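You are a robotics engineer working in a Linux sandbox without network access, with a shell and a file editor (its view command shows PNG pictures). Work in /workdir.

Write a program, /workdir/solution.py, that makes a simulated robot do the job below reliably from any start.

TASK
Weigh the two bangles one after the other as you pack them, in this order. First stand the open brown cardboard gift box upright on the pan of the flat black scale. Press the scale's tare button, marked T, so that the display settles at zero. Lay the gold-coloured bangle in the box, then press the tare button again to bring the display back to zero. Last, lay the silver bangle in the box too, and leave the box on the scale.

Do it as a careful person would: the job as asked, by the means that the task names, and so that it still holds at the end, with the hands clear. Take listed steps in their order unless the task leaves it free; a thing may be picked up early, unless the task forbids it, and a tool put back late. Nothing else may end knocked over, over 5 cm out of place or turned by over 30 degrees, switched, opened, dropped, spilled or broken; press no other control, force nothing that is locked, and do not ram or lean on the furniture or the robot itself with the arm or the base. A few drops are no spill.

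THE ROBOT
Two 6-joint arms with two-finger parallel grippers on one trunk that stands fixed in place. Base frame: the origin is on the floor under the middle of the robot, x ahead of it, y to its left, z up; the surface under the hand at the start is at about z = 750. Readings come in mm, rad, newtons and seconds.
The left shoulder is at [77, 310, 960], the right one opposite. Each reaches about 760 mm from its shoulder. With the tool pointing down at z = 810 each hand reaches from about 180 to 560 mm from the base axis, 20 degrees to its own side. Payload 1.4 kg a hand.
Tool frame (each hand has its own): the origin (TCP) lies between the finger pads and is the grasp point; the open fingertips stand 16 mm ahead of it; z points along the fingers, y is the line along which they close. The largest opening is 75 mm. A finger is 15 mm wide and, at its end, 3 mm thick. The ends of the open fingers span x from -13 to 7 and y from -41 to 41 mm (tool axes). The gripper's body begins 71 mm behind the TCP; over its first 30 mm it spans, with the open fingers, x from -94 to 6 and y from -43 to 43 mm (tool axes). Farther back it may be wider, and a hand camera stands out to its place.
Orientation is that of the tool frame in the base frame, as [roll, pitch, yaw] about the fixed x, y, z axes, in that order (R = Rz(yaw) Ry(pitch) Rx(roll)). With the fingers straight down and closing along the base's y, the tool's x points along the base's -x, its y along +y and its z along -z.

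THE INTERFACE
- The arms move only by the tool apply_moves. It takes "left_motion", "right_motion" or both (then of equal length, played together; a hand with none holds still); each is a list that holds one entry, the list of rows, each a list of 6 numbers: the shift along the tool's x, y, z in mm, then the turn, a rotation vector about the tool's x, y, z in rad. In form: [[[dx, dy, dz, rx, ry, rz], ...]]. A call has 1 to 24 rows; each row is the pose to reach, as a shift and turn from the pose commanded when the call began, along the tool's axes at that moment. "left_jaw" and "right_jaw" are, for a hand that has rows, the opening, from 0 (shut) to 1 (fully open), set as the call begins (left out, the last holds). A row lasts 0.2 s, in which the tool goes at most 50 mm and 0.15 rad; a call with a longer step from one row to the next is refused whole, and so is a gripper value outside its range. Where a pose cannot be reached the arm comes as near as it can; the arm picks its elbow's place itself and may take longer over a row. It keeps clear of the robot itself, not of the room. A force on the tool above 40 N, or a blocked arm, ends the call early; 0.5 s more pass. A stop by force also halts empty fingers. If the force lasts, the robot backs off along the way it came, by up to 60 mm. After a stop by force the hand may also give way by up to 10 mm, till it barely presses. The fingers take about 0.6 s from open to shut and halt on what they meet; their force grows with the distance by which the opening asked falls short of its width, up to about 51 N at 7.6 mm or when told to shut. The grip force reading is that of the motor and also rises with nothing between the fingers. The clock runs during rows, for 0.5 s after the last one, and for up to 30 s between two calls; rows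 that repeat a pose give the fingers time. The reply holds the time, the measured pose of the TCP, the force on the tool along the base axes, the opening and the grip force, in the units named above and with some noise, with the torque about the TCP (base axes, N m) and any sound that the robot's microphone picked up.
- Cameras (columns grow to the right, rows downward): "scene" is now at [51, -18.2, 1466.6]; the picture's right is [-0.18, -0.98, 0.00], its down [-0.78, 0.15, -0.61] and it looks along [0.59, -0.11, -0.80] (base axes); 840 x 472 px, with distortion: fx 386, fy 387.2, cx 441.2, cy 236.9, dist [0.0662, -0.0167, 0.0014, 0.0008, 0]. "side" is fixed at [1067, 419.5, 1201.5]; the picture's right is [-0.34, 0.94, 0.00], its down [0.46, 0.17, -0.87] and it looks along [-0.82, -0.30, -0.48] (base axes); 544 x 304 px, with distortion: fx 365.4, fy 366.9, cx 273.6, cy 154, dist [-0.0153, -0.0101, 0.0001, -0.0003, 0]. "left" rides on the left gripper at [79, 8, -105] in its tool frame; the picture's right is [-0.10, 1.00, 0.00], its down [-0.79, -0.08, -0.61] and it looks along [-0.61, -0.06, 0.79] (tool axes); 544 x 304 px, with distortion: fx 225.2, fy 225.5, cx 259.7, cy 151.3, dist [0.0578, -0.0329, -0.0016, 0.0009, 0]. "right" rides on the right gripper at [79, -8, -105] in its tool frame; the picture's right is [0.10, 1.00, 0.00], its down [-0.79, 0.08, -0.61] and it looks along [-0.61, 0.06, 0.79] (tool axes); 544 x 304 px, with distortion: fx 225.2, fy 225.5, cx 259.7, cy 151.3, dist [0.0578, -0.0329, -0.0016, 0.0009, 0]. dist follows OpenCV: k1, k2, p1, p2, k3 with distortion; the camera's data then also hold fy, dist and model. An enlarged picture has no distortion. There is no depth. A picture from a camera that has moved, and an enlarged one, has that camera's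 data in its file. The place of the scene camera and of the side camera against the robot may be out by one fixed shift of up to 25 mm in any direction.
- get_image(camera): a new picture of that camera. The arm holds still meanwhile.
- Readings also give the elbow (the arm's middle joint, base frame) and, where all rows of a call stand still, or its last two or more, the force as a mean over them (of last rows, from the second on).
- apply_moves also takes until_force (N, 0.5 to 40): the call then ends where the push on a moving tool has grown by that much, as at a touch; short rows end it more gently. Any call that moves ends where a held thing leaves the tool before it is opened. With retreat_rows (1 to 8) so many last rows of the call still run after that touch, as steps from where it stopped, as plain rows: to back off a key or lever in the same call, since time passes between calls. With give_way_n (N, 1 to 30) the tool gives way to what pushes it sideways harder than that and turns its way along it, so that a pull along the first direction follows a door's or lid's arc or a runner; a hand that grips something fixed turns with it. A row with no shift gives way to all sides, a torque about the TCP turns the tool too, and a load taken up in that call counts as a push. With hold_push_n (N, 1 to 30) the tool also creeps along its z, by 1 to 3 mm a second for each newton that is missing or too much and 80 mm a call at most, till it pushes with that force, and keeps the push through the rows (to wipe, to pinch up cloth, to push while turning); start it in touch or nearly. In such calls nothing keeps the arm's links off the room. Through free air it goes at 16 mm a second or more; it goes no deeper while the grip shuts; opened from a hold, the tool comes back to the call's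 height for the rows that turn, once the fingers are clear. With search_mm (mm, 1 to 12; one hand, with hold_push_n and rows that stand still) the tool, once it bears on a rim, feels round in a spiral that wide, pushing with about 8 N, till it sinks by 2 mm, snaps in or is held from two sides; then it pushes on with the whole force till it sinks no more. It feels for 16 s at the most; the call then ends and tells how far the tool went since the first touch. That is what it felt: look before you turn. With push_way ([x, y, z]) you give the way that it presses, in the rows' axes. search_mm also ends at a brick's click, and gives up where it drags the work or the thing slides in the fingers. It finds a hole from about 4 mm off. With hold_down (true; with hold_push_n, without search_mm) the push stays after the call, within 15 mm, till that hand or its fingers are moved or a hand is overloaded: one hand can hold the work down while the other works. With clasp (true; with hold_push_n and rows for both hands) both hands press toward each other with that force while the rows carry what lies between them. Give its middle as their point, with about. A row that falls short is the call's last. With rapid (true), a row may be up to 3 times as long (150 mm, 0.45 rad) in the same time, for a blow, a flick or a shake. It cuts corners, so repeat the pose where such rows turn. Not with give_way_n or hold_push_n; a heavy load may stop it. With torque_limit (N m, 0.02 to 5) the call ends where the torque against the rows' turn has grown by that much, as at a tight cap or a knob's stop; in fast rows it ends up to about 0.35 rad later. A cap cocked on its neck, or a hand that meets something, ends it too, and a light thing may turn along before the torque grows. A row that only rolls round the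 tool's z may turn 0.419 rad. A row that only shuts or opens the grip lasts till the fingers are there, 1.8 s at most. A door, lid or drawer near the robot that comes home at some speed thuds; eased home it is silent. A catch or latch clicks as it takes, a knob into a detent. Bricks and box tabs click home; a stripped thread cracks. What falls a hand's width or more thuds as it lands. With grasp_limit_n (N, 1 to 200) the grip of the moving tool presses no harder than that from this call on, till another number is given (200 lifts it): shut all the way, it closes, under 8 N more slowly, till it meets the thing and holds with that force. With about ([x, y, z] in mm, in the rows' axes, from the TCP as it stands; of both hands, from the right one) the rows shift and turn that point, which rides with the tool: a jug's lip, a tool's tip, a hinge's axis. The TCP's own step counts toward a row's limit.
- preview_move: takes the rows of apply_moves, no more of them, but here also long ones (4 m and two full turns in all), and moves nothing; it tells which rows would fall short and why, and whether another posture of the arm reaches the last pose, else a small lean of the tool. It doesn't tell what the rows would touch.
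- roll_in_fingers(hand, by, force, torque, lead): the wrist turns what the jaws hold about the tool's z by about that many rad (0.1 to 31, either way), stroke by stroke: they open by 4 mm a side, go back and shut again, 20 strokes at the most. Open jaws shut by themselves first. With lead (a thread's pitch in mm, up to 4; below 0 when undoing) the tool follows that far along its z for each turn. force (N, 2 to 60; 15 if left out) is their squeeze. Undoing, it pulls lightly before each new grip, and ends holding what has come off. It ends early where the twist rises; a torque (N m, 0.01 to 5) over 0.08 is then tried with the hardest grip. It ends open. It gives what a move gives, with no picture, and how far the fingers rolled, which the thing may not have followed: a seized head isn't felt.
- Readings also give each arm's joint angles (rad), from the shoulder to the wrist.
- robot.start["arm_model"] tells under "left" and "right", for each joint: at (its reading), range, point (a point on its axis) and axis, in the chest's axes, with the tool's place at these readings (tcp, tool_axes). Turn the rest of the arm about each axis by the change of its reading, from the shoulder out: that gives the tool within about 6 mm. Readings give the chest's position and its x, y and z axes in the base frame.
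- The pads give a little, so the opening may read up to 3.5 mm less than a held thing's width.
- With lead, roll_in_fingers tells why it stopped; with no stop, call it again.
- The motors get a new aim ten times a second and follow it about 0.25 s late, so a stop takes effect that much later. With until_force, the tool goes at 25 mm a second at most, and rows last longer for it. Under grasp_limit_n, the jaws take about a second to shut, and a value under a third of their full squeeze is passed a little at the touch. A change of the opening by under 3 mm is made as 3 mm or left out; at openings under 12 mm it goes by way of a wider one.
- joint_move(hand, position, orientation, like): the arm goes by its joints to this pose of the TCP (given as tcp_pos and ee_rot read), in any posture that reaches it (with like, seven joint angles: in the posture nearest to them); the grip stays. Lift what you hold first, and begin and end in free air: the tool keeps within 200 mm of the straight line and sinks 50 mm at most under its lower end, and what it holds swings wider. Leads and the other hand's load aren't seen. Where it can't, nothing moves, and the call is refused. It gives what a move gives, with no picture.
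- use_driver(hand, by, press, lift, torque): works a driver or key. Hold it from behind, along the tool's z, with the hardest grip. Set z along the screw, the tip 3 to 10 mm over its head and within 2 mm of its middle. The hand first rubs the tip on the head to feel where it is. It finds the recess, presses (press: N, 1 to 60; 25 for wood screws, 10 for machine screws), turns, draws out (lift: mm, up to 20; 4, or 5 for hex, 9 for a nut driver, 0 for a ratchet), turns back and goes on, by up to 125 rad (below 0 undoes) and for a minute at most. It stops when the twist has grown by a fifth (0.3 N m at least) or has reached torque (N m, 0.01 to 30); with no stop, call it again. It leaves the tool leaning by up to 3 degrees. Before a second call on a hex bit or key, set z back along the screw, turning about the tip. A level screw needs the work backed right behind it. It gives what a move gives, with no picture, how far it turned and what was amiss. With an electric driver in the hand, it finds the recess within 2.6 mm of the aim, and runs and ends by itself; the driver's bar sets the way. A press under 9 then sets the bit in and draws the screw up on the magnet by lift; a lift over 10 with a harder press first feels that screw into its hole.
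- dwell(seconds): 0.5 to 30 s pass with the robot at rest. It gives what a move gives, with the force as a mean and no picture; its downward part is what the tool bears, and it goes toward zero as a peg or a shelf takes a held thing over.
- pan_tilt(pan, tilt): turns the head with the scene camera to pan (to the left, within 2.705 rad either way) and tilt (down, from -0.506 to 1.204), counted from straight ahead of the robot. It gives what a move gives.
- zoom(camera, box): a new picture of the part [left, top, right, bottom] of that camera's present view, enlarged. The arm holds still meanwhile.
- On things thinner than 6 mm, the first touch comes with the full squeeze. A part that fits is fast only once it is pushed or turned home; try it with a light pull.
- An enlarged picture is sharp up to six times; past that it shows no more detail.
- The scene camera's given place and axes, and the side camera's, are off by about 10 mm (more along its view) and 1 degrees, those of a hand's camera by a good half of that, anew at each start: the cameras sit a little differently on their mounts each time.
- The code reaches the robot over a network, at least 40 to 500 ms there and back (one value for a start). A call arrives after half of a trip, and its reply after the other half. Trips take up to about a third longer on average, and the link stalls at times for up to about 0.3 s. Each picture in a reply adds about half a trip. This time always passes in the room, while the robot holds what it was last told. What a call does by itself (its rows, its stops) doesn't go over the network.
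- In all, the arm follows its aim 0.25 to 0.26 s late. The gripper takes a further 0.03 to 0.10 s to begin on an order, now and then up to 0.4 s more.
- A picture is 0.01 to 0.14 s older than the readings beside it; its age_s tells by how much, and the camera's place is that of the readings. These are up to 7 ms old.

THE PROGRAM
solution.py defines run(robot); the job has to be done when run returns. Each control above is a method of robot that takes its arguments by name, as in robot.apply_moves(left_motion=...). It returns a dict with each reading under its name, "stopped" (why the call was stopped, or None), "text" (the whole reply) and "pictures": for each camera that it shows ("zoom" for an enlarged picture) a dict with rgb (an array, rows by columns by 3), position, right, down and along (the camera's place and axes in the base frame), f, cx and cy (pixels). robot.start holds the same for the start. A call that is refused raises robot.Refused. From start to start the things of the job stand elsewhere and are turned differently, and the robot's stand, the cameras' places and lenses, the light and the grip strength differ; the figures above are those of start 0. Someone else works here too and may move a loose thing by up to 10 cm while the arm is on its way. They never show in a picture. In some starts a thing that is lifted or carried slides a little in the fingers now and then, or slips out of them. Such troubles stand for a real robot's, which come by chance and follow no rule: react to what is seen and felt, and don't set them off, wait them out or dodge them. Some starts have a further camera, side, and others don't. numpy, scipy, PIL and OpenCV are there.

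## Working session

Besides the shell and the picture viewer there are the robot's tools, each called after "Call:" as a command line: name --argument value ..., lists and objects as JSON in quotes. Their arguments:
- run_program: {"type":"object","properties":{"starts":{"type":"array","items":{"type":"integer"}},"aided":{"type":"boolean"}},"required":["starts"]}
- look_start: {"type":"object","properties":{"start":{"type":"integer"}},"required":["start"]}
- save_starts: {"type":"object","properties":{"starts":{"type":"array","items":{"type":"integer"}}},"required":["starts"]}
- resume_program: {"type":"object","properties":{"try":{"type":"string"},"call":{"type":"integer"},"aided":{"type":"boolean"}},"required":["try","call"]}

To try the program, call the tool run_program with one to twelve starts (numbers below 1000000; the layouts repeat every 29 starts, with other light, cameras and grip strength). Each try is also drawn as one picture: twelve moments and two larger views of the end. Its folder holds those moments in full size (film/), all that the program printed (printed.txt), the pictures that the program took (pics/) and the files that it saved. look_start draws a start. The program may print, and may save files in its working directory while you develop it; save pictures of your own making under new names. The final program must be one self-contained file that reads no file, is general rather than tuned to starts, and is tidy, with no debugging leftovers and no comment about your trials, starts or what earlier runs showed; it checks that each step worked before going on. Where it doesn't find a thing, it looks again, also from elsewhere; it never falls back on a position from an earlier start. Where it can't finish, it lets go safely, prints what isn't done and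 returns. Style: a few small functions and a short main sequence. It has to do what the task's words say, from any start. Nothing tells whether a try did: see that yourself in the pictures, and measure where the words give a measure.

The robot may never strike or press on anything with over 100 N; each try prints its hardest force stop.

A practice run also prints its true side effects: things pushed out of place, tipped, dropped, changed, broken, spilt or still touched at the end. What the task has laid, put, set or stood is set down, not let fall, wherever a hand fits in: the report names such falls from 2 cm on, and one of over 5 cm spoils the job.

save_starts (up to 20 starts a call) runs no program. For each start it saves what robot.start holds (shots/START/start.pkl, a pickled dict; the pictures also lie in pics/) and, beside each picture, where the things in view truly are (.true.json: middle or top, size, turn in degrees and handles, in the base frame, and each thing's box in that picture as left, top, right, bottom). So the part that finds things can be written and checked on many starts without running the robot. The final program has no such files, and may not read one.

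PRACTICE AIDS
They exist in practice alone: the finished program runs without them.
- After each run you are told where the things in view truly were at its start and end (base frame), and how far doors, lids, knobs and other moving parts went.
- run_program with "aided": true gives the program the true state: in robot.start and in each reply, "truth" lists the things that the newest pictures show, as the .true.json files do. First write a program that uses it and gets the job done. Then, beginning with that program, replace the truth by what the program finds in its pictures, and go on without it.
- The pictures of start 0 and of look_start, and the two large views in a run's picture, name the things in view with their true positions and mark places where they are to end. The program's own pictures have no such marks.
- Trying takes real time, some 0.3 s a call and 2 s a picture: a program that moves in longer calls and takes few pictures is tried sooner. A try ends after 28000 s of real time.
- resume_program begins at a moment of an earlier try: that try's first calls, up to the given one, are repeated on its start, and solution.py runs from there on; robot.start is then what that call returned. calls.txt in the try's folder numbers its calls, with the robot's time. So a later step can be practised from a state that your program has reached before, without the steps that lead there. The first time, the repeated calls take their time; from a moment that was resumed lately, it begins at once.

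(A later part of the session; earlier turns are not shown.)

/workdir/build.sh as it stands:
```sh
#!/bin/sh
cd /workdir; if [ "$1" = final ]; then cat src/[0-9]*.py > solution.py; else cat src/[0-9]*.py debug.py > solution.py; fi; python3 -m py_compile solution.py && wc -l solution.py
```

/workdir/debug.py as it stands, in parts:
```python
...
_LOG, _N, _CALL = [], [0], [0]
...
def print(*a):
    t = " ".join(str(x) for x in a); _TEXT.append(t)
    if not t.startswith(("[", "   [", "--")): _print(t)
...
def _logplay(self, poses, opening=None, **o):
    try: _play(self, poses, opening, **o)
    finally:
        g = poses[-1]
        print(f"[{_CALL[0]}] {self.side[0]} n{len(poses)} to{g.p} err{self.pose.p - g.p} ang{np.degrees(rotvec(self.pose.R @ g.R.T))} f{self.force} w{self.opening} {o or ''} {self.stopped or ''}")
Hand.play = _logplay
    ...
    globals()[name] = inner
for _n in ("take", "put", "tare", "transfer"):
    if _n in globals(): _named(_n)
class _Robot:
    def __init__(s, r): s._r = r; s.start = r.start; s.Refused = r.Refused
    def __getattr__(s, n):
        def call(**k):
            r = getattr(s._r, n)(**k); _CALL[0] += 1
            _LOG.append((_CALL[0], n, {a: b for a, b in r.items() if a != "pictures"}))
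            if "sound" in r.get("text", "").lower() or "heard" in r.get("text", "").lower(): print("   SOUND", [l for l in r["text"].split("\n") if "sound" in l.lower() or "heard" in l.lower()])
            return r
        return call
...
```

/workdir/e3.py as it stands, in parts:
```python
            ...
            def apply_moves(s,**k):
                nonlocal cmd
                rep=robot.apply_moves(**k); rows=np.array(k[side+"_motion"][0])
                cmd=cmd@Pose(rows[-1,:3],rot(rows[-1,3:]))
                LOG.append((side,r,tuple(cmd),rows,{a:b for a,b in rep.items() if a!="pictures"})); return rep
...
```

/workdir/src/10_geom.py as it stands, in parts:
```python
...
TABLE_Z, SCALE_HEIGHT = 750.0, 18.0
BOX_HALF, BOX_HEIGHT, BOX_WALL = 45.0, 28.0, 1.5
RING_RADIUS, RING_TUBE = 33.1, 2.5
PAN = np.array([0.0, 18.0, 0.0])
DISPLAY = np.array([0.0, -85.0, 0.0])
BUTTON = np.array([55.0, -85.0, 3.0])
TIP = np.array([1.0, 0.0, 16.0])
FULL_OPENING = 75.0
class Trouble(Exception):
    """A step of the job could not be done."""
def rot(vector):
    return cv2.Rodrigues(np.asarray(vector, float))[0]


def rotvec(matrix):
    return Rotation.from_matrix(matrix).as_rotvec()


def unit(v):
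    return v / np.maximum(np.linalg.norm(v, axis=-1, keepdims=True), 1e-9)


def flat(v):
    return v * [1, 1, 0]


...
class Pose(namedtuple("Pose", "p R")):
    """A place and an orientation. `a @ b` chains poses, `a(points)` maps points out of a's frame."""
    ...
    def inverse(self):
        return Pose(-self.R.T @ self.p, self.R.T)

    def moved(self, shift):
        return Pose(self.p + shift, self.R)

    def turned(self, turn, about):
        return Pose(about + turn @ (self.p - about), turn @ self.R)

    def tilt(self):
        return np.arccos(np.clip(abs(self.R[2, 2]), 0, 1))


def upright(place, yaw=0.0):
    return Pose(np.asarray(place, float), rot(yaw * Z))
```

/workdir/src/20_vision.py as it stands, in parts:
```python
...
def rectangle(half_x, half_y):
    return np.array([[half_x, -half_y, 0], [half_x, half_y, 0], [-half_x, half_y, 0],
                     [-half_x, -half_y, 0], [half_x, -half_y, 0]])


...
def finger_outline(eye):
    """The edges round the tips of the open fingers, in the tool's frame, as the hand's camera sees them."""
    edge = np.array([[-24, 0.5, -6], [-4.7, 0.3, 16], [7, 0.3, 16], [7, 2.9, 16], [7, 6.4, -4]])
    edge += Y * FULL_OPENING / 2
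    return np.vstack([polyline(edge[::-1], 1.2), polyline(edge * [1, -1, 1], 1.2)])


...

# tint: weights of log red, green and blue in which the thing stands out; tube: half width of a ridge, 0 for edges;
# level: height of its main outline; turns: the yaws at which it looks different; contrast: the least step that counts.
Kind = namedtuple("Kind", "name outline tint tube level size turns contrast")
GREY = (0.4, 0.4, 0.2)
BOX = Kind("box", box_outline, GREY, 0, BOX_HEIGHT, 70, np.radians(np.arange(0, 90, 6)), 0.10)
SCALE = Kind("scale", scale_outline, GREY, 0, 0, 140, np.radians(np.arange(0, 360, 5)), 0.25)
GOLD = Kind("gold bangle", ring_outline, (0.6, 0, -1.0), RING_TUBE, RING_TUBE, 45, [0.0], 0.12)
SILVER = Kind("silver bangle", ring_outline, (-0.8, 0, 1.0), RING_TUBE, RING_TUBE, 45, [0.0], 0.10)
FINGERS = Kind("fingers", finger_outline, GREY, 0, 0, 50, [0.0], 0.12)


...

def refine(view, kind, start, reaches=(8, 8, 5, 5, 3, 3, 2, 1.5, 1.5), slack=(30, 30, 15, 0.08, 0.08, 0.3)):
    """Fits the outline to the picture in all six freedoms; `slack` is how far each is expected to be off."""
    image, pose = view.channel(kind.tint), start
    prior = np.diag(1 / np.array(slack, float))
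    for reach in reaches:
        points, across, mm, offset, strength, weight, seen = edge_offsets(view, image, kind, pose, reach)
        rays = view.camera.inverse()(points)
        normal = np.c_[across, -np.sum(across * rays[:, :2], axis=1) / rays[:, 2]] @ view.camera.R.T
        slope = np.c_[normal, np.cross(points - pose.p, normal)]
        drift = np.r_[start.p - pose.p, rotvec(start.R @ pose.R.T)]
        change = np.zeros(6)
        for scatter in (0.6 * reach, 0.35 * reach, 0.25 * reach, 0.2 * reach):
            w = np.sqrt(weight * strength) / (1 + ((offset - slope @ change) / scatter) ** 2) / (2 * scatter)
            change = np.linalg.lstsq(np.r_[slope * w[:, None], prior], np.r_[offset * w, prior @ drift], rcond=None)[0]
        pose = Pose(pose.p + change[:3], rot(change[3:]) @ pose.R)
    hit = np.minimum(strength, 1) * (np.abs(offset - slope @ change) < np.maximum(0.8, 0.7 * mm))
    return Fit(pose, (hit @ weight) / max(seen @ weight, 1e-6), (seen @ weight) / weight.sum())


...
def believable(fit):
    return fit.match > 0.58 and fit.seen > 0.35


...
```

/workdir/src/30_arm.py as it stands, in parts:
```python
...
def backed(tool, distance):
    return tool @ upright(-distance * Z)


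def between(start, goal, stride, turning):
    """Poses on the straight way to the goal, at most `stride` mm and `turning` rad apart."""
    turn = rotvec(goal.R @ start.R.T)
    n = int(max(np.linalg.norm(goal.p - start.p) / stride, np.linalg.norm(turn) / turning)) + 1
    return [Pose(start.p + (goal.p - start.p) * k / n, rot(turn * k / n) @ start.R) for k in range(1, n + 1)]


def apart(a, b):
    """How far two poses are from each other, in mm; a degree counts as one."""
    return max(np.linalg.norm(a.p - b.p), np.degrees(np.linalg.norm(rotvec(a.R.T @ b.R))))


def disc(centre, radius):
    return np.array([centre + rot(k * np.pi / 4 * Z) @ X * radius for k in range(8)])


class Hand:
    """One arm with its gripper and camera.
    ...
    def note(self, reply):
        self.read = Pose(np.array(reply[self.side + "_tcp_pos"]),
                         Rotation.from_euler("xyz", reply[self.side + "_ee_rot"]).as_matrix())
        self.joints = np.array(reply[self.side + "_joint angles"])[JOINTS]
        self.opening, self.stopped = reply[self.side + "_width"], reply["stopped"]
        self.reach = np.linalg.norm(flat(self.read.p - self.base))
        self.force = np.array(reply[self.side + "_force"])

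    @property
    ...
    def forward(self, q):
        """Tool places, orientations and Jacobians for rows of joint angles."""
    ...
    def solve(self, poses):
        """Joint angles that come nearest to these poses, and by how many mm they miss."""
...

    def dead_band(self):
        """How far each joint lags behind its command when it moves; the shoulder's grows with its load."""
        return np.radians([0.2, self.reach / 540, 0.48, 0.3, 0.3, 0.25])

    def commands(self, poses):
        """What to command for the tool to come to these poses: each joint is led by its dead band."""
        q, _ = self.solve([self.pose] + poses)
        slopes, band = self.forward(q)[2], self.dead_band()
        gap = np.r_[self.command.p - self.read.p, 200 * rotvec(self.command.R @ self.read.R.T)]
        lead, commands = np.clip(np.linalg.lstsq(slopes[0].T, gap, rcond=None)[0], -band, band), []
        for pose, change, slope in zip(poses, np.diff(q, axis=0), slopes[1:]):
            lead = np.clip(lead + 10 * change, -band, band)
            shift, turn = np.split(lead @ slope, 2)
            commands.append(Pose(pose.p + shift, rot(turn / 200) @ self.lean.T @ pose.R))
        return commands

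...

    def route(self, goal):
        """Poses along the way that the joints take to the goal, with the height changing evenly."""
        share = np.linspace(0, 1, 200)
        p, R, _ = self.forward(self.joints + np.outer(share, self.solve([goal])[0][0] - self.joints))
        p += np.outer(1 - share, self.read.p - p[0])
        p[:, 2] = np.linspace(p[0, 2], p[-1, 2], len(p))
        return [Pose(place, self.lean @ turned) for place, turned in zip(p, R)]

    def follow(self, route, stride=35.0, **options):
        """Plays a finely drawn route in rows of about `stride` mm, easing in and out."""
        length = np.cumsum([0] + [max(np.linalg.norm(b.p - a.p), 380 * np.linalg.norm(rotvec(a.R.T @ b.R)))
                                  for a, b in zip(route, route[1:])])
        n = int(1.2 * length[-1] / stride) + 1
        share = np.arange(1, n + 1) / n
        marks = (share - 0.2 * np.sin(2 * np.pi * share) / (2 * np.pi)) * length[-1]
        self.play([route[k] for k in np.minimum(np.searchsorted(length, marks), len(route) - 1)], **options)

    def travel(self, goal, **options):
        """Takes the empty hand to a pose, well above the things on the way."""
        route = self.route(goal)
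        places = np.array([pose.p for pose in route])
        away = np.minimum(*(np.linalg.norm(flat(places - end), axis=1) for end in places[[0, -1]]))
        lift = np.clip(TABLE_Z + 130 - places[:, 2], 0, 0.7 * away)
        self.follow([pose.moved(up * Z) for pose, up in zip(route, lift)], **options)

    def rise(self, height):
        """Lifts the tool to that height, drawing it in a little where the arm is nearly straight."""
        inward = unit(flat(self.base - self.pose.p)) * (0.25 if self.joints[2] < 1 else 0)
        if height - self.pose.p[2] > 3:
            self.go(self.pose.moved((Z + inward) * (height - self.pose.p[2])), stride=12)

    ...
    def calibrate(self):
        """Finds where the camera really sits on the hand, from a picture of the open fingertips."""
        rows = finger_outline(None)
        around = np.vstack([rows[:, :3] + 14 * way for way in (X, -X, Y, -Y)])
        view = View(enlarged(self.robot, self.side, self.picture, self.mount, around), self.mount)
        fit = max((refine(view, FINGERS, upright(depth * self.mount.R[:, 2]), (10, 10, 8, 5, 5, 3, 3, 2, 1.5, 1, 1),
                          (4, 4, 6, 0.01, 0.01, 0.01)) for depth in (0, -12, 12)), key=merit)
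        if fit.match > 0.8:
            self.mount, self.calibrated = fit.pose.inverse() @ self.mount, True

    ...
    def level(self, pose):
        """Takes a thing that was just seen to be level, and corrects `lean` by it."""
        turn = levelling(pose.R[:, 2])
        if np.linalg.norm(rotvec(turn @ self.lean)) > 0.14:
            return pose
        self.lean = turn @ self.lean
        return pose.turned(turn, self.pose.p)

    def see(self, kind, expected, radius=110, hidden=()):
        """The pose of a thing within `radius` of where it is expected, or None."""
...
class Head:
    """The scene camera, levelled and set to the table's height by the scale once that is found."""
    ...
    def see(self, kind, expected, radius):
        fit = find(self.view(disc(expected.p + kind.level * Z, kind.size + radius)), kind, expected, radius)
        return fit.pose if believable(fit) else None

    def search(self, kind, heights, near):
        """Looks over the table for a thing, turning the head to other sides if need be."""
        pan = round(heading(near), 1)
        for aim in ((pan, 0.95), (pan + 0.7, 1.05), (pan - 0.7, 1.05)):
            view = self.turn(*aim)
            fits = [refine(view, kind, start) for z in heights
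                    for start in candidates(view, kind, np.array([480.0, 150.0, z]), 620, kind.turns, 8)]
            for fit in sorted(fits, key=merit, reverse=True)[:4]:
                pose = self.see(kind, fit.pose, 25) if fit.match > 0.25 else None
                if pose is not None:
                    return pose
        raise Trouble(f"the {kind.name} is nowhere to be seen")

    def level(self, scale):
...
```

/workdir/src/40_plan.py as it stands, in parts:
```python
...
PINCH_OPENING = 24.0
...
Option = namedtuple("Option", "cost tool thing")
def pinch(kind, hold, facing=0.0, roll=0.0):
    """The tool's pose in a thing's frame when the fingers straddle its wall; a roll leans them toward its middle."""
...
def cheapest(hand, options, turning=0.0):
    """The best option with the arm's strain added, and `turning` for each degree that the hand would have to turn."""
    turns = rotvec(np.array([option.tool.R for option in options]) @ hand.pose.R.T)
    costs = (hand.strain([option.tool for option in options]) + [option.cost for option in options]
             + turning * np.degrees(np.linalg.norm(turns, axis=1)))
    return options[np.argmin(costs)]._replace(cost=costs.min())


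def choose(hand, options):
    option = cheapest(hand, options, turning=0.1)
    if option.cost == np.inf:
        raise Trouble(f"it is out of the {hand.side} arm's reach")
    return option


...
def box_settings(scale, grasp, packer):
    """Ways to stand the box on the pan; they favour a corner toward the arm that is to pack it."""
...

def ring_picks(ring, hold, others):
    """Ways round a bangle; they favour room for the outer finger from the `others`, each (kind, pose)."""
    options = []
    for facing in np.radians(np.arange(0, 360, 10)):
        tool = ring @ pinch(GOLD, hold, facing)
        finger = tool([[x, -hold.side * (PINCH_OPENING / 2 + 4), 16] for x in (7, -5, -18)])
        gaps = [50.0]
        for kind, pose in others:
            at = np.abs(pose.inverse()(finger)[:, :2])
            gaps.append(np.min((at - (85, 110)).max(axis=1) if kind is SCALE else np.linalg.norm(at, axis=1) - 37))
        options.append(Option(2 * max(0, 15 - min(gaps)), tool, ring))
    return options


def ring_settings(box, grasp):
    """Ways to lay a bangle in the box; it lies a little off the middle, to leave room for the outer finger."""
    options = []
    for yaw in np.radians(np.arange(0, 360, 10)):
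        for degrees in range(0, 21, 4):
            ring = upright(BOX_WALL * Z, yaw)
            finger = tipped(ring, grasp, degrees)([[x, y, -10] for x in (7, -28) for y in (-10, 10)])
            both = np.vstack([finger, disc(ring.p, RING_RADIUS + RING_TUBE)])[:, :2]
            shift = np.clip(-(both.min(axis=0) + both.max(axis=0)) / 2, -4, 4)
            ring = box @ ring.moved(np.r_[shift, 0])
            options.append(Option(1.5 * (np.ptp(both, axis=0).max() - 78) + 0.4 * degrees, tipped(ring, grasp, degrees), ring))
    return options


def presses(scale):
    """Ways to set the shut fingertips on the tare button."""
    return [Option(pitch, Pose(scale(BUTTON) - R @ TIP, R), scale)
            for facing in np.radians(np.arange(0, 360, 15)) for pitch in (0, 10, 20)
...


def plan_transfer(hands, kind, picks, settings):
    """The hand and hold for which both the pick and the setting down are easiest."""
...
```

View /workdir/runs/008_start11/film.png

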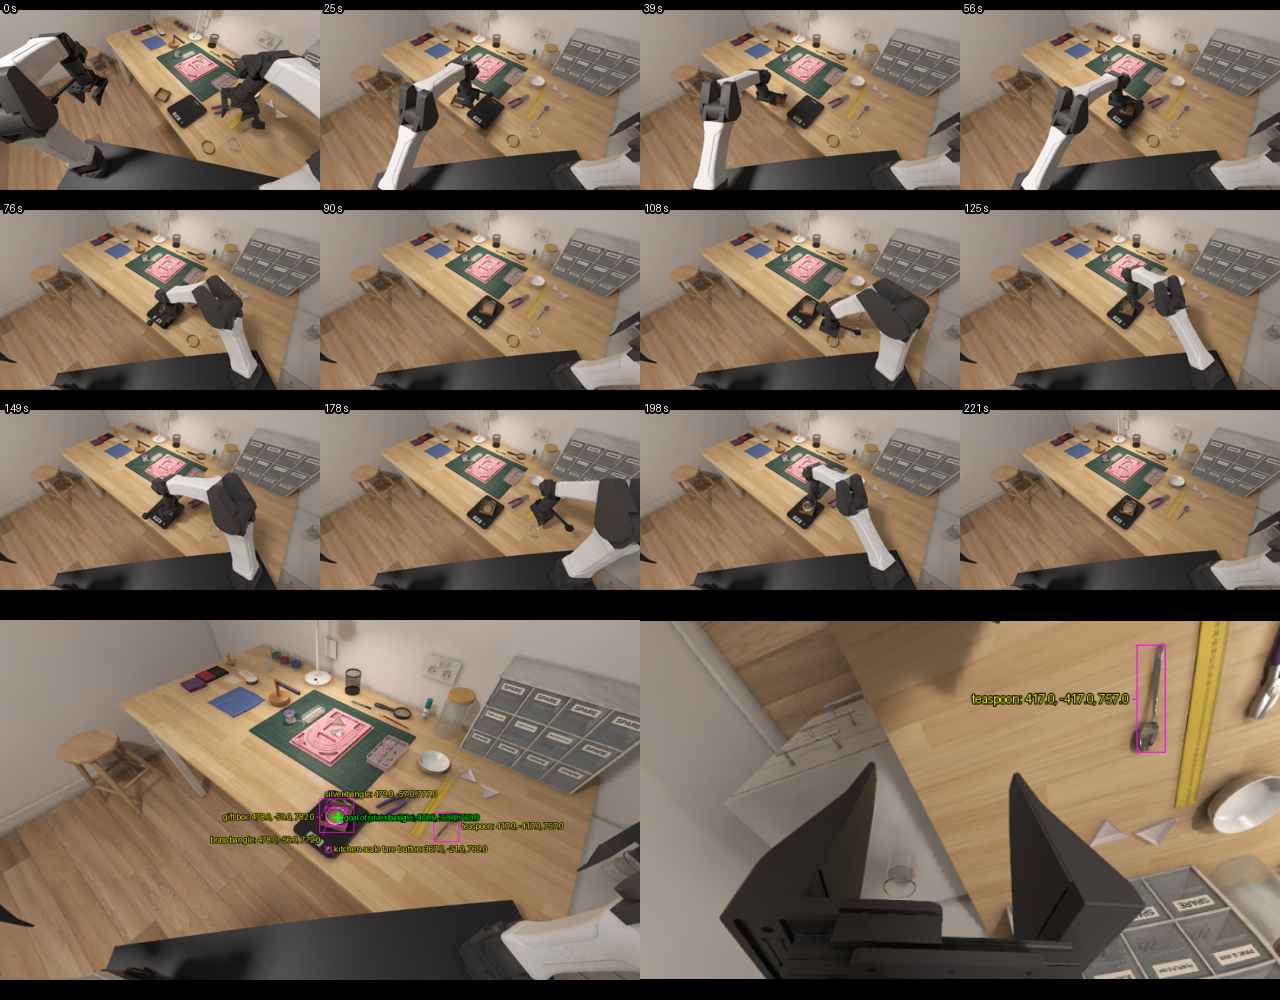

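```bash
cd /workdir && cp -r src src_v1 && python3 - <<'E'
import re
def sub(path, old, new):
    s=open(path).read(); assert s.count(old)==1, (path, old, s.count(old)); open(path,'w').write(s.replace(old,new))

# ---- vision: fit about a pivot
V='src/20_vision.py'
sub(V,'''def refine(view, kind, start, reaches=(8, 8, 5, 5, 3, 3, 2, 1.5, 1.5), slack=(30, 30, 15, 0.08, 0.08, 0.3)):
    """Fits the outline to the picture in all six freedoms; `slack` is how far each is expected to be off."""''',
'''def refine(view, kind, start, reaches=(8, 8, 5, 5, 3, 3, 2, 1.5, 1.5), slack=(30, 30, 15, 0.08, 0.08, 0.3), pivot=0 * Z):
    """Fits the outline to the picture; `slack` is how far its `pivot` may well be shifted, and it turned about that."""''')
sub(V,'''        slope = np.c_[normal, np.cross(points - pose.p, normal)]
        drift = np.r_[start.p - pose.p, rotvec(start.R @ pose.R.T)]''',
'''        slope = np.c_[normal, np.cross(points - pose(pivot), normal)]
        drift = np.r_[start(pivot) - pose(pivot), rotvec(start.R @ pose.R.T)]''')
sub(V,'''        pose = Pose(pose.p + change[:3], rot(change[3:]) @ pose.R)''','''        pose = pose.turned(rot(change[3:]), pose(pivot)).moved(change[:3])''')

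# ---- arm
A='src/30_arm.py'
sub(A,'''        self.force = np.array(reply[self.side + "_force"])
''','''        self.clicked = "click" in str(reply.get("heard"))
''')
s=open(A).read()
a=s.index('    def dead_band(self):'); b=s.index('    def route(self, goal):')
s=s[:a]+'''    def within_reach(self, poses):
        """The poses, drawn in toward the shoulder where they lie a little too far out, and their joint angles."""
        for _ in range(15):
            q, miss = self.solve(poses)
            if miss.max() < 1:
                return poses, q
            poses = [pose.moved(4 * far * unit(flat(self.base - pose.p))) for pose, far in zip(poses, miss >= 1)]
        raise Trouble(f"the {self.side} arm can't reach that far")

    def commands(self, poses, q):
        """What to command for the tool to come to these poses: each joint is led by the play that friction gives it."""
        slopes, band = self.forward(np.r_[[self.joints], q])[2], np.radians([0.2, self.reach / 540, 0.48, 0.3, 0.3, 0.25])
        gap = np.r_[self.command.p - self.read.p, 200 * rotvec(self.command.R @ self.read.R.T)]
        lead, commands = np.clip(np.linalg.lstsq(slopes[0].T, gap, rcond=None)[0], -band, band), []
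        for pose, change, slope in zip(poses, np.diff(q, axis=0), slopes[2:]):
            lead = np.clip(lead + 10 * change, -band, band)
            shift, turn = np.split(lead @ slope, 2)
            commands.append(Pose(pose.p + shift, rot(turn / 200) @ self.lean.T @ pose.R))
        return commands

    def play(self, poses, opening=None, free=False, **options):
        """Runs through the poses, a row each. What a `free` move misses its end by is allowed for from then on."""
        (_, *poses), q = self.within_reach([self.pose] + poses)
        commands, last = [], self.command
        for command in self.commands(poses, q):
            commands += between(last, command, 45, 0.14)
            last = command
        if opening is not None:
            options[self.side + "_jaw"] = opening / FULL_OPENING
        while commands:
            part, commands = commands[:24], commands[24:]
            rows = [np.r_[step.p, rotvec(step.R)].tolist() for step in (self.command.inverse() @ pose for pose in part)]
            self.note(self.robot.apply_moves(**{self.side + "_motion": [rows]}, **options))
            self.command = self.read if self.stopped else part[-1]
            if self.stopped:
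                raise Trouble(f"the {self.side} arm was stopped: {self.stopped}")
        if free:
            astray = apart(self.pose, poses[-1]) > 12
            self.command = self.read if astray else self.command.moved(0.4 * (self.pose.p - poses[-1].p))

    def go(self, goal, stride=20.0):
        """A straight move with `stride` mm to a row."""
        self.play(between(self.pose, goal, stride, 0.08))

    def touch_down(self, goal, push=3.0):
        """Lowers the tool through the goal, from 8 mm above it step by step, till it presses with about `push` N
        or something clicks. Returns how far above the goal that was."""
        give = 2.5 + push * (self.reach / 370) ** 2
        for height in np.arange(8, -give - 25, -5):
            before = self.pose
            self.go(goal.moved(height * Z), stride=8)
            held_up = self.pose.p[2] - goal.p[2] - height
            if self.clicked or (held_up > give and before.p[2] - self.pose.p[2] < 2.5):
                break
        return self.pose.p[2] - goal.p[2]

    def grip(self, opening, rows=3, **options):
        self.play([self.pose] * rows, opening, **options)

    def release(self):
        """Opens the fingers a little and draws them straight back."""
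        self.grip(max(13, self.opening), rows=4)
        self.go(backed(self.pose, 45), stride=8)
        self.go(backed(self.pose, 35))

'''+s[b:]
open(A,'w').write(s)
sub(A,'''slopes, band = self.forward(np.r_[[self.joints], q])[2], np.radians''','''slopes, band = self.forward(q)[2], np.radians''')
sub(A,'''np.diff(q, axis=0), slopes[2:])''','''np.diff(q, axis=0), slopes[1:])''')
sub(A,'''        share = np.linspace(0, 1, 200)
        p, R, _ = self.forward(self.joints + np.outer(share, self.solve([goal])[0][0] - self.joints))''',
'''        share = np.linspace(0, 1, 200)
        p, R, _ = self.forward(self.joints + np.outer(share, self.within_reach([goal])[1][0] - self.joints))''')
sub(A,'''len(route) - 1)], **options)''','''len(route) - 1)], free=True, **options)''')
sub(A,'''    def rise(self, height):
        """Lifts the tool to that height, drawing it in a little where the arm is nearly straight."""
        inward = unit(flat(self.base - self.pose.p)) * (0.25 if self.joints[2] < 1 else 0)
        if height - self.pose.p[2] > 3:
            self.go(self.pose.moved((Z + inward) * (height - self.pose.p[2])), stride=12)''',
'''    def rise(self, height):
        if height - self.pose.p[2] > 3:
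            self.go(self.pose.moved((height - self.pose.p[2]) * Z), stride=12)''')
sub(A,'''        rows = finger_outline(None)
''','''        if self.calibrated:
            return
        rows = finger_outline(None)
''')
sub(A,'''    def search(self, kind, heights, near):''','''    def search(self, kind, heights, near):''')

# ---- plan
P='src/40_plan.py'
s=open(P).read()
a=s.index('def ring_picks('); b=s.index('def ring_settings(')
s=s[:a]+'''def ring_picks(ring, hold, others):
    """Ways round a bangle; they favour its lowest part, and room for the fingers from the `others`, each (kind, pose)."""
    options = []
    for facing in np.radians(np.arange(0, 360, 10)):
        tool = upright(ring.p) @ pinch(GOLD, hold, facing)
        spoke = tool(TIP) - ring.p
        sloping = RING_RADIUS * unit(spoke - (spoke @ ring.R[:, 2]) / ring.R[2, 2] * Z)
        tool = tool.moved(sloping - spoke)
        finger = tool([[x, -hold.side * 18, z] for x, z in ((7, 16), (-5, 16), (-18, 0), (-45, -25))])
        room = min([gap(finger, kind, pose) for kind, pose in others] + [40])
        options.append(Option(0.5 * (40 - max(room, 0)) + 2 * max(0, sloping[2] + 3), tool, ring))
    return options


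'''+s[b:]
s=s.replace('''def ring_picks(''','''def gap(points, kind, pose):
    """How far the nearest of these points is from a thing, or well above it."""
    at = pose.inverse()(points)
    beside = (np.abs(at[:, :2]) - kind.half).max(axis=1)
    return np.maximum(beside, 3 * (at[:, 2] - kind.level)).min()


def ring_picks(''',1)
open(P,'w').write(s)

sub(V,'''# tint: weights of log red, green and blue in which the thing stands out; tube: half width of a ridge, 0 for edges;
# level: height of its main outline; turns: the yaws at which it looks different; contrast: the least step that counts.
Kind = namedtuple("Kind", "name outline tint tube level size turns contrast")
GREY = (0.4, 0.4, 0.2)
BOX = Kind("box", box_outline, GREY, 0, BOX_HEIGHT, 70, np.radians(np.arange(0, 90, 6)), 0.10)
SCALE = Kind("scale", scale_outline, GREY, 0, 0, 140, np.radians(np.arange(0, 360, 5)), 0.25)
GOLD = Kind("gold bangle", ring_outline, (0.6, 0, -1.0), RING_TUBE, RING_TUBE, 45, [0.0], 0.12)
SILVER = Kind("silver bangle", ring_outline, (-0.8, 0, 1.0), RING_TUBE, RING_TUBE, 45, [0.0], 0.10)
FINGERS = Kind("fingers", finger_outline, GREY, 0, 0, 50, [0.0], 0.12)''',
'''# tint: weights of log red, green and blue in which the thing stands out; tube: half width of a ridge, 0 for edges;
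# level: height of its main outline; half: half its length and width; size: a radius that holds it;
# turns: the yaws at which it looks different; contrast: the least step in the tint that counts.
Kind = namedtuple("Kind", "name outline tint tube level half size turns contrast")
GREY = (0.4, 0.4, 0.2)
BOX = Kind("box", box_outline, GREY, 0, BOX_HEIGHT, (45, 45), 70, np.radians(np.arange(0, 90, 6)), 0.10)
SCALE = Kind("scale", scale_outline, GREY, 0, 0, (85, 110), 140, np.radians(np.arange(0, 360, 5)), 0.25)
GOLD = Kind("gold bangle", ring_outline, (0.6, 0, -1.0), RING_TUBE, RING_TUBE, (36, 36), 45, [0.0], 0.12)
SILVER = Kind("silver bangle", ring_outline, (-0.8, 0, 1.0), RING_TUBE, RING_TUBE, (36, 36), 45, [0.0], 0.10)
FINGERS = Kind("fingers", finger_outline, GREY, 0, 0, (13, 41), 50, [0.0], 0.12)''')
E
cat > src/50_job.py <<'E'
# ---------------------------------------------------------------- handling

HOVER = 80.0


def look(hand, kind, expected):
    """Finds a thing with the hand's camera, drawing back for a wider view if need be."""
    for _ in range(3):
        pose = hand.see(kind, expected)
        if pose is not None:
            return pose
        hand.go(backed(hand.pose, 40))
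    raise Trouble(f"the {hand.side} hand can't see the {kind.name}")


def line_up(hand, kind, place, aims, clearance, opening):
    """Follows a thing by the hand's camera till the hand is `clearance` short of the best of its aims."""
    distance = HOVER
    hand.travel(backed(choose(hand, aims(place)).tool, distance), opening=opening)
    for turn in range(8):
        place = look(hand, kind, place)
        aim = choose(hand, aims(place))
        off = apart(backed(aim.tool, distance), hand.pose)
        if distance == clearance and off < 4 + turn:
            return aim
        if distance == clearance and off > 30:
            hand.go(backed(hand.pose, HOVER - clearance))
        distance = HOVER if off > 30 and turn < 4 else clearance
        hand.follow(hand.route(backed(aim.tool, distance)), stride=20)
    raise Trouble(f"the {hand.side} hand can't line up with the {kind.name}")


def take(hand, kind, place, picks):
    """Pinches a thing by its wall."""
    aim = line_up(hand, kind, place, picks, 35 if kind is BOX else 20, PINCH_OPENING)
    if kind is BOX:
        hand.go(aim.tool, stride=8)
    else:
        hand.touch_down(aim.tool)
    if apart(hand.pose, aim.tool) > 14:
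        hand.release()
        raise Trouble(f"the fingers don't get down to the {kind.name}")
    hand.grip(0, rows=6, grasp_limit_n=20)


def grasp_seen(hand, kind, grasp):
    """The tool's pose in the frame of the thing that it holds, which may have slid or swung in the fingers."""
    expected = hand.pose @ grasp.inverse()
    view = hand.view(disc(expected(kind.level * Z), kind.size + 15))
    slack = (15, 15, 15, 0.15, 0.15, 0.15) if kind is BOX else (2, 2, 2, 0.2, 0.2, 0.2)
    fit = refine(view, kind, expected, slack=slack, pivot=grasp(TIP))
    if believable(fit) and np.linalg.norm(fit.pose(grasp(TIP)) - hand.pose(TIP)) < 20:
        return fit.pose.inverse() @ hand.pose
    if kind is BOX or hand.opening < 2:
        raise Trouble(f"the {kind.name} isn't in the {hand.side} hand")
    return grasp


def underside(kind, thing):
    return thing(disc(0 * Z, 0.8 * kind.size))[:, 2].min()


def carry(hand, kind, grasp, goal):
    """Takes a held thing to the goal low over the table, at the goal's height for the last stretch."""
    route = hand.route(goal)
    things = [pose @ grasp.inverse() for pose in route]
    lowest = np.array([underside(kind, thing) for thing in things])
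    left = np.array([np.linalg.norm(flat(thing.p - things[-1].p)) for thing in things])
    if left[0] > 20:
        wanted = np.interp(left, [120, max(left[0], 140)], [lowest[-1], lowest[0]])
        route = [pose.moved(up * Z) for pose, up in zip(route, wanted - lowest)]
        hand.rise(route[0].p[2])
    hand.follow(route, stride=20)


def put(hand, kind, grasp, base_kind, base, settings):
    """Carries a held thing over the scale or the box, lines it up by sight, and lowers it till it rests."""
    held = grasp_seen(hand, kind, grasp)

    def aim_and_hover():
        aim = choose(hand, settings(base, held if kind is BOX else grasp))
        lift = base.p[2] + base_kind.level + 13 - underside(kind, aim.tool @ held.inverse())
        return aim, aim.tool.moved(lift * Z + (kind is not BOX) * flat(base.p - aim.thing.p))

    aim, hover = aim_and_hover()
    for turn in range(8):
        carry(hand, kind, held, hover)
        held = grasp_seen(hand, kind, held)
        block = (hand.pose @ held.inverse())(np.vstack([rectangle(48, 48) + z * Z for z in (-2, 30)]))
        base = hand.see(base_kind, base, hidden=[block] if kind is BOX else []) or base
        aim, hover = aim_and_hover()
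        if apart(hover, hand.pose) < 4 + turn / 2:
            if hand.touch_down(aim.tool) < 14:
                return base
            hand.rise(hover.p[2])
    raise Trouble(f"the {kind.name} can't be set down")


def transfer(hands, kind, place, picks, base_kind, base, settings):
    """Moves a thing onto the scale or into the box; if that fails, it is set back where it was taken from."""
    hand, hold = plan_transfer(hands, kind, lambda hold: picks(place, hold), lambda grasp: settings(base, grasp))
    grasp = pinch(kind, hold)
    hand.travel(backed(choose(hand, settings(base, grasp)).tool, HOVER), opening=FULL_OPENING)
    hand.calibrate()
    base, lean = hand.see(base_kind, base) or base, hand.lean
    take(hand, kind, place, lambda place: picks(place, hold))
    origin, hand.lean = Pose(hand.read.p, lean @ hand.read.R), lean
    try:
        hand.rise(origin.p[2] + 28)
        base = put(hand, kind, grasp, base_kind, base, settings)
    except Trouble:
        if hand.opening > 0.2:
            carry(hand, kind, grasp, origin.moved(max(hand.pose.p[2] - origin.p[2], 15) * Z))
            hand.touch_down(origin)
        raise
    finally:
        hand.release()
    return hand, base


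def rests_in(ring, box):
    """Whether a bangle lies inside the box, clear of its rim."""
    inside = box.inverse() @ ring
    return np.abs(inside.p[:2]).max() < 13 and inside.tilt() < 0.35


# ---------------------------------------------------------------- the job

class Job:
    """The steps of the job. Each looks afresh with the arms parked, and raises Trouble unless it is seen to be done."""

    def __init__(self, robot):
        self.robot, self.head = robot, Head(robot)
        self.hands, self.places = [Hand(robot, "left"), Hand(robot, "right")], {}

    def find(self, kind, expected=None):
        """Looks for a thing where it is expected or was last seen, and then all over the table."""
        expected = expected or self.places.get(kind.name)
        place = expected and self.head.see(kind, expected, 30)
        if place is None:
            heights = {SCALE.name: [SCALE_HEIGHT]}.get(kind.name, [0, SCALE_HEIGHT])
            near = self.places.get(SCALE.name, upright([500, 100, 0])).p
            place = self.head.search(kind, TABLE_Z + np.array(heights), near)
        self.places[kind.name] = self.head.level(place) if kind is SCALE else place
        return self.places[kind.name]

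    def park(self):
        for hand in self.hands:
            hand.park()

    def survey(self):
        for hand in self.hands:
            hand.calibrate()
        for kind in (SCALE, BOX, GOLD, SILVER):
            self.find(kind)

    def stand_box(self):
        """Stands the box on the pan unless it is there already, and returns its pose."""
        for _ in range(3):
            scale, box = self.find(SCALE), self.find(BOX)
            if np.linalg.norm(flat(box.p - scale(PAN))) < 20 and box.tilt() < 0.15:
                return box
            reached = [scale(PAN), self.places[GOLD.name].p, self.places[SILVER.name].p]
            packer = min(self.hands, key=lambda hand: np.linalg.norm(flat(reached - hand.base), axis=1).max())
            transfer(self.hands, BOX, box, box_picks, SCALE, scale, lambda scale, grasp: box_settings(scale, grasp, packer))
            self.places[BOX.name] = upright(scale(PAN))
            self.park()
        raise Trouble("the box doesn't stay on the pan")

    def pack(self, kind):
        box, ring = self.stand_box(), self.find(kind)
        if rests_in(ring, box):
            return
        others = [(other, self.places[other.name]) for other in (SCALE, BOX, GOLD, SILVER) if other is not kind]
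        hand, near_box = transfer(self.hands, kind, ring, lambda ring, hold: ring_picks(ring, hold, others),
                                  BOX, box, ring_settings)
        self.places[kind.name] = box.moved(BOX_WALL * Z)
        near_box = hand.see(BOX, near_box, 30) or near_box
        ring = hand.see(kind, near_box.moved(BOX_WALL * Z), 20)
        if ring is None or not rests_in(ring, near_box):
            raise Trouble(f"the {kind.name} isn't seen to lie in the box")

    def tare(self):
        self.stand_box()
        scale = self.places[SCALE.name]
        hand = min(self.hands, key=lambda hand: cheapest(hand, presses(scale)).cost
                   + np.linalg.norm(scale(BUTTON) - hand.base) / 100)
        aim = line_up(hand, SCALE, scale, presses, 20, 0)
        hand.touch_down(aim.tool, push=28)
        clicked = hand.clicked
        hand.rise(aim.tool.p[2] + 50)
        self.robot.dwell(seconds=1.5)
        close_by = shows_zero(hand.view(disc(aim.thing(DISPLAY), 45)), hand.see(SCALE, aim.thing) or aim.thing)
        self.park()
        scale = self.find(SCALE)
        readings = [close_by, shows_zero(self.head.view(disc(scale(DISPLAY), 45)), scale)]
        if not (True in readings or (clicked and False not in readings)):
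            raise Trouble("the display isn't at zero")

    def persist(self, step, tries=6):
        """Tries a step till it checks out."""
        for _ in range(tries):
            try:
                self.park()
                step()
                return True
            except (Trouble, self.robot.Refused) as trouble:
                print(f"Setback: {trouble}")
        return False


def run(robot):
    job = Job(robot)
    steps = [("find the scale, the box and the bangles", job.survey),
             ("stand the box on the scale", job.stand_box),
             ("tare the box", job.tare),
             ("lay the gold bangle in the box", lambda: job.pack(GOLD)),
             ("tare the gold bangle", job.tare),
             ("lay the silver bangle in the box", lambda: job.pack(SILVER)),
             ("leave the box on the scale", job.stand_box)]
    for k, (_, step) in enumerate(steps):
        if not job.persist(step):
            job.persist(job.park, tries=2)
            print("Not done:", "; ".join(words for words, _ in steps[k:]))
            return
    print("Done: both bangles are weighed and lie in the box on the scale.")
E
python3 - <<'E'
s=open('/workdir/debug.py').read()
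s=s.replace(" f{self.force} w{self.opening} {o or ''}"," w{self.opening} {'CLICK' if self.clicked else ''} { {k: v for k, v in o.items() if k != 'free'} or ''}")
s=s.replace('''("take", "put", "tare", "transfer")''','''("take", "put", "transfer")''')
s=s.replace('''            if "sound" in r.get("text", "").lower() or "heard" in r.get("text", "").lower(): print("   SOUND", [l for l in r["text"].split("\\n") if "sound" in l.lower() or "heard" in l.lower()])''',
'''            if r.get("heard") and r.get("heard") != "click": print("   SOUND", r.get("heard"), "call", _CALL[0])
            if r.get("stopped"): print("   STOP", r.get("stopped"), "call", _CALL[0])''')
s=s.replace('''class _Robot:''','''_sz, _ri = shows_zero, rests_in
def shows_zero(view, scale):
    z = _sz(view, scale); print(f"   [{view.call}] zero {z}")
    if not z: print("ZERO?", z, view.call)
    return z
def rests_in(ring, box):
    i = box.inverse() @ ring; z = _ri(ring, box)
    if np.linalg.norm(i.p) < 70: print("inside", z, i.p, "tilt", round(np.degrees(i.tilt()), 1), "call", _CALL[0])
    return z
_sb = Job.stand_box
def _stand(self):
    b = _sb(self); print("   [] on pan", self.places["scale"].inverse()(b.p) - PAN); return b
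Job.stand_box = _stand
_pk = Job.pack
def _pack(self, kind):
    _pk(self, kind); self.park(); box = self.find(BOX); ring = self.head.see(kind, box.moved(BOX_WALL * Z), 30)
    print("head check", kind.name, ring is not None and rests_in(ring, box))
Job.pack = _pack
class _Robot:''')
open('/workdir/debug.py','w').write(s)
E
./build.sh && python3 t7.py
```

```text
1072 solution.py
0 box l side -1 pitch 30 pick 9 roll 15 set 1 roll 0 hov [0. 0.] | r 1 6 2 roll 0 hov [0. 0.] | r 1 6 2 roll 0 hov [0. 0.] t2.0 [np.float64(0.0), np.float64(0.0)]
1 box l side -1 pitch 5 pick 10 roll 25 set 0 roll 0 hov [0. 0.] | l -1 6 4 roll 0 hov [0. 0.] | l -1 6 4 roll 0 hov [0. 0.] t1.9 [np.float64(0.0), np.float64(0.0)]
2 box l side -1 pitch 20 pick 0 roll 0 set 1 roll 0 hov [0. 0.] | l -1 6 6 roll 4 hov [0. 0.] | r 1 6 10 roll 8 hov [0. 0.] t1.9 [np.float64(0.0), np.float64(0.0)]
3 box l side 1 pitch 30 pick 10 roll 20 set 6 roll 5 hov [0. 0.] | r 1 6 2 roll 0 hov [0. 0.] | r 1 6 2 roll 0 hov [0. 0.] t1.9 [np.float64(0.0), np.float64(0.0)]
4 box l side 1 pitch 30 pick 9 roll 20 set 1 roll 0 hov [0. 0.] | l -1 6 5 roll 4 hov [0. 0.] | r -1 6 12 roll 8 hov [0. 0.] t1.9 [np.float64(0.0), np.float64(0.0)]
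5 box l side -1 pitch 35 pick 0 roll 0 set 1 roll 0 hov [0. 0.] | r 1 6 15 roll 12 hov [0. 0.] | r 1 6 15 roll 12 hov [0. 0.] t1.9 [np.float64(0.0), np.float64(1.0)]
6 box l side 1 pitch 15 pick 0 roll 0 set 0 roll 0 hov [0. 0.] | r 1 6 1 roll 0 hov [0. 0.] | r 1 6 1 roll 0 hov [0. 0.] t1.9 [np.float64(0.0), np.float64(0.0)]
7 box l side 1 pitch 0 pick 9 roll 20 set 1 roll 0 hov [0. 0.] | r 1 6 0 roll 0 hov [0. 0.] | r 1 6 0 roll 0 hov [0. 0.] t1.9 [np.float64(0.0), np.float64(0.0)]
8 box l side -1 pitch 30 pick 0 roll 0 set 1 roll 0 hov [0. 0.] | r 1 6 2 roll 0 hov [0. 0.] | r 1 6 2 roll 0 hov [0. 0.] t1.9 [np.float64(0.0), np.float64(0.0)]
9 box l side -1 pitch 30 pick 14 roll 30 set 1 roll 0 hov [0. 0.] | r 1 6 2 roll 0 hov [0. 0.] | r 1 6 2 roll 0 hov [0. 0.] t1.9 [np.float64(0.0), np.float64(0.0)]
10 box l side 1 pitch 25 pick 0 roll 0 set 0 roll 0 hov [0. 0.] | l -1 6 0 roll 0 hov [0. 0.] | r 1 6 5 roll 0 hov [0. 0.] t1.9 [np.float64(0.0), np.float64(0.0)]
11 box l side -1 pitch 0 pick 0 roll 0 set 0 roll 0 hov [0. 0.] | r -1 6 0 roll 0 hov [0. 0.] | r -1 6 0 roll 0 hov [0. 0.] t1.9 [np.float64(0.0), np.float64(0.0)]
12 box l side -1 pitch 30 pick 10 roll 25 set 0 roll 0 hov [0. 0.] | r 1 6 1 roll 0 hov [0. 0.] | r 1 6 1 roll 0 hov [0. 0.] t2.0 [np.float64(0.0), np.float64(0.0)]
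13 box l side 1 pitch 20 pick 0 roll 0 set 0 roll 0 hov [0. 0.] | l -1 6 3 roll 0 hov [0. 0.] | r -1 6 4 roll 0 hov [0. 0.] t2.0 [np.float64(0.0), np.float64(0.0)]
14 box l side 1 pitch 5 pick 11 roll 25 set 0 roll 0 hov [0. 0.] | l -1 6 4 roll 0 hov [0. 0.] | l -1 6 4 roll 0 hov [0. 0.] t2.0 [np.float64(0.0), np.float64(0.0)]
15 box l side 1 pitch 30 pick 8 roll 15 set 1 roll 0 hov [0. 0.] | l -1 6 5 roll 4 hov [0. 0.] | r -1 6 12 roll 8 hov [0. 0.] t1.9 [np.float64(0.0), np.float64(0.0)]
16 box l side 1 pitch 30 pick 0 roll 0 set 0 roll 0 hov [0. 0.] | l -1 6 4 roll 0 hov [0. 0.] | l -1 6 4 roll 0 hov [0. 0.] t2.0 [np.float64(0.0), np.float64(0.0)]
17 box l side 1 pitch 25 pick 0 roll 0 set 1 roll 0 hov [0. 0.] | l -1 6 5 roll 4 hov [0. 0.] | r -1 6 12 roll 8 hov [0. 0.] t2.0 [np.float64(0.0), np.float64(0.0)]
18 box l side 1 pitch 35 pick 0 roll 0 set 1 roll 0 hov [0. 0.] | l -1 6 5 roll 4 hov [0. 0.] | r -1 6 12 roll 8 hov [0. 0.] t2.0 [np.float64(0.0), np.float64(0.0)]
19 box l side 1 pitch 35 pick 0 roll 0 set 1 roll 0 hov [0. 0.] | l -1 6 5 roll 4 hov [0. 0.] | r -1 6 12 roll 8 hov [0. 0.] t2.0 [np.float64(0.0), np.float64(0.0)]
20 box l side 1 pitch 0 pick 0 roll 0 set 0 roll 0 hov [0. 0.] | l -1 15 0 roll 0 hov [0. 0.] | l 1 6 0 roll 0 hov [0. 0.] t1.9 [np.float64(13.0), np.float64(inf)]
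21 box l side 1 pitch 35 pick 1 roll 0 set 0 roll 0 hov [0. 0.] | l -1 6 3 roll 0 hov [0. 0.] | r -1 6 4 roll 0 hov [0. 0.] t2.0 [np.float64(0.0), np.float64(0.0)]
22 box l side -1 pitch 0 pick 0 roll 0 set 0 roll 0 hov [0. 0.] | l 1 6 0 roll 0 hov [0. 0.] | l 1 6 0 roll 0 hov [0. 0.] t2.0 [np.float64(0.0), np.float64(inf)]
23 box l side 1 pitch 25 pick 18 roll 40 set 9 roll 10 hov [0. 0.] | r 1 6 15 roll 12 hov [0. 0.] | r 1 6 15 roll 12 hov [0. 0.] t2.0 [np.float64(0.0), np.float64(1.0)]
24 box l side -1 pitch 30 pick 18 roll 35 set 1 roll 0 hov [0. 0.] | r 1 6 2 roll 0 hov [0. 0.] | r 1 6 2 roll 0 hov [0. 0.] t2.0 [np.float64(0.0), np.float64(0.0)]
25 box l side -1 pitch 5 pick 14 roll 35 set 0 roll 0 hov [0. 0.] | l -1 6 4 roll 0 hov [0. 0.] | r 1 6 9 roll 8 hov [0. 0.] t2.0 [np.float64(0.0), np.float64(0.0)]
26 box l side -1 pitch 0 pick 0 roll 0 set 0 roll 0 hov [0. 0.] | r 1 6 0 roll 0 hov [0. 0.] | r -1 6 0 roll 0 hov [0. 0.] t2.0 [np.float64(0.0), np.float64(0.0)]
27 box l side 1 pitch 0 pick 9 roll 20 set 0 roll 0 hov [0. 0.] | r 1 6 0 roll 0 hov [0. 0.] | r 1 6 0 roll 0 hov [0. 0.] t2.0 [np.float64(0.0), np.float64(0.0)]
28 box l side 1 pitch 30 pick 9 roll 20 set 1 roll 0 hov [0. 0.] | l -1 6 5 roll 4 hov [0. 0.] | r -1 6 12 roll 8 hov [0. 0.] t1.9 [np.float64(0.0), np.float64(0.0)]
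```

```bash
cd /workdir && python3 - <<'E'
p='src/40_plan.py'; s=open(p).read()
old="        options.append(Option(0.5 * (40 - max(room, 0)) + 2 * max(0, sloping[2] + 3), tool, ring))\n"
new="        raised = sloping[2] + RING_RADIUS * np.sin(ring.tilt())\n        options.append(Option(0.5 * (40 - max(room, 0)) + max(0, raised - 5), tool, ring))\n"
assert old in s; open(p,'w').write(s.replace(old,new))
E
./build.sh
```

```text
1073 solution.py
```

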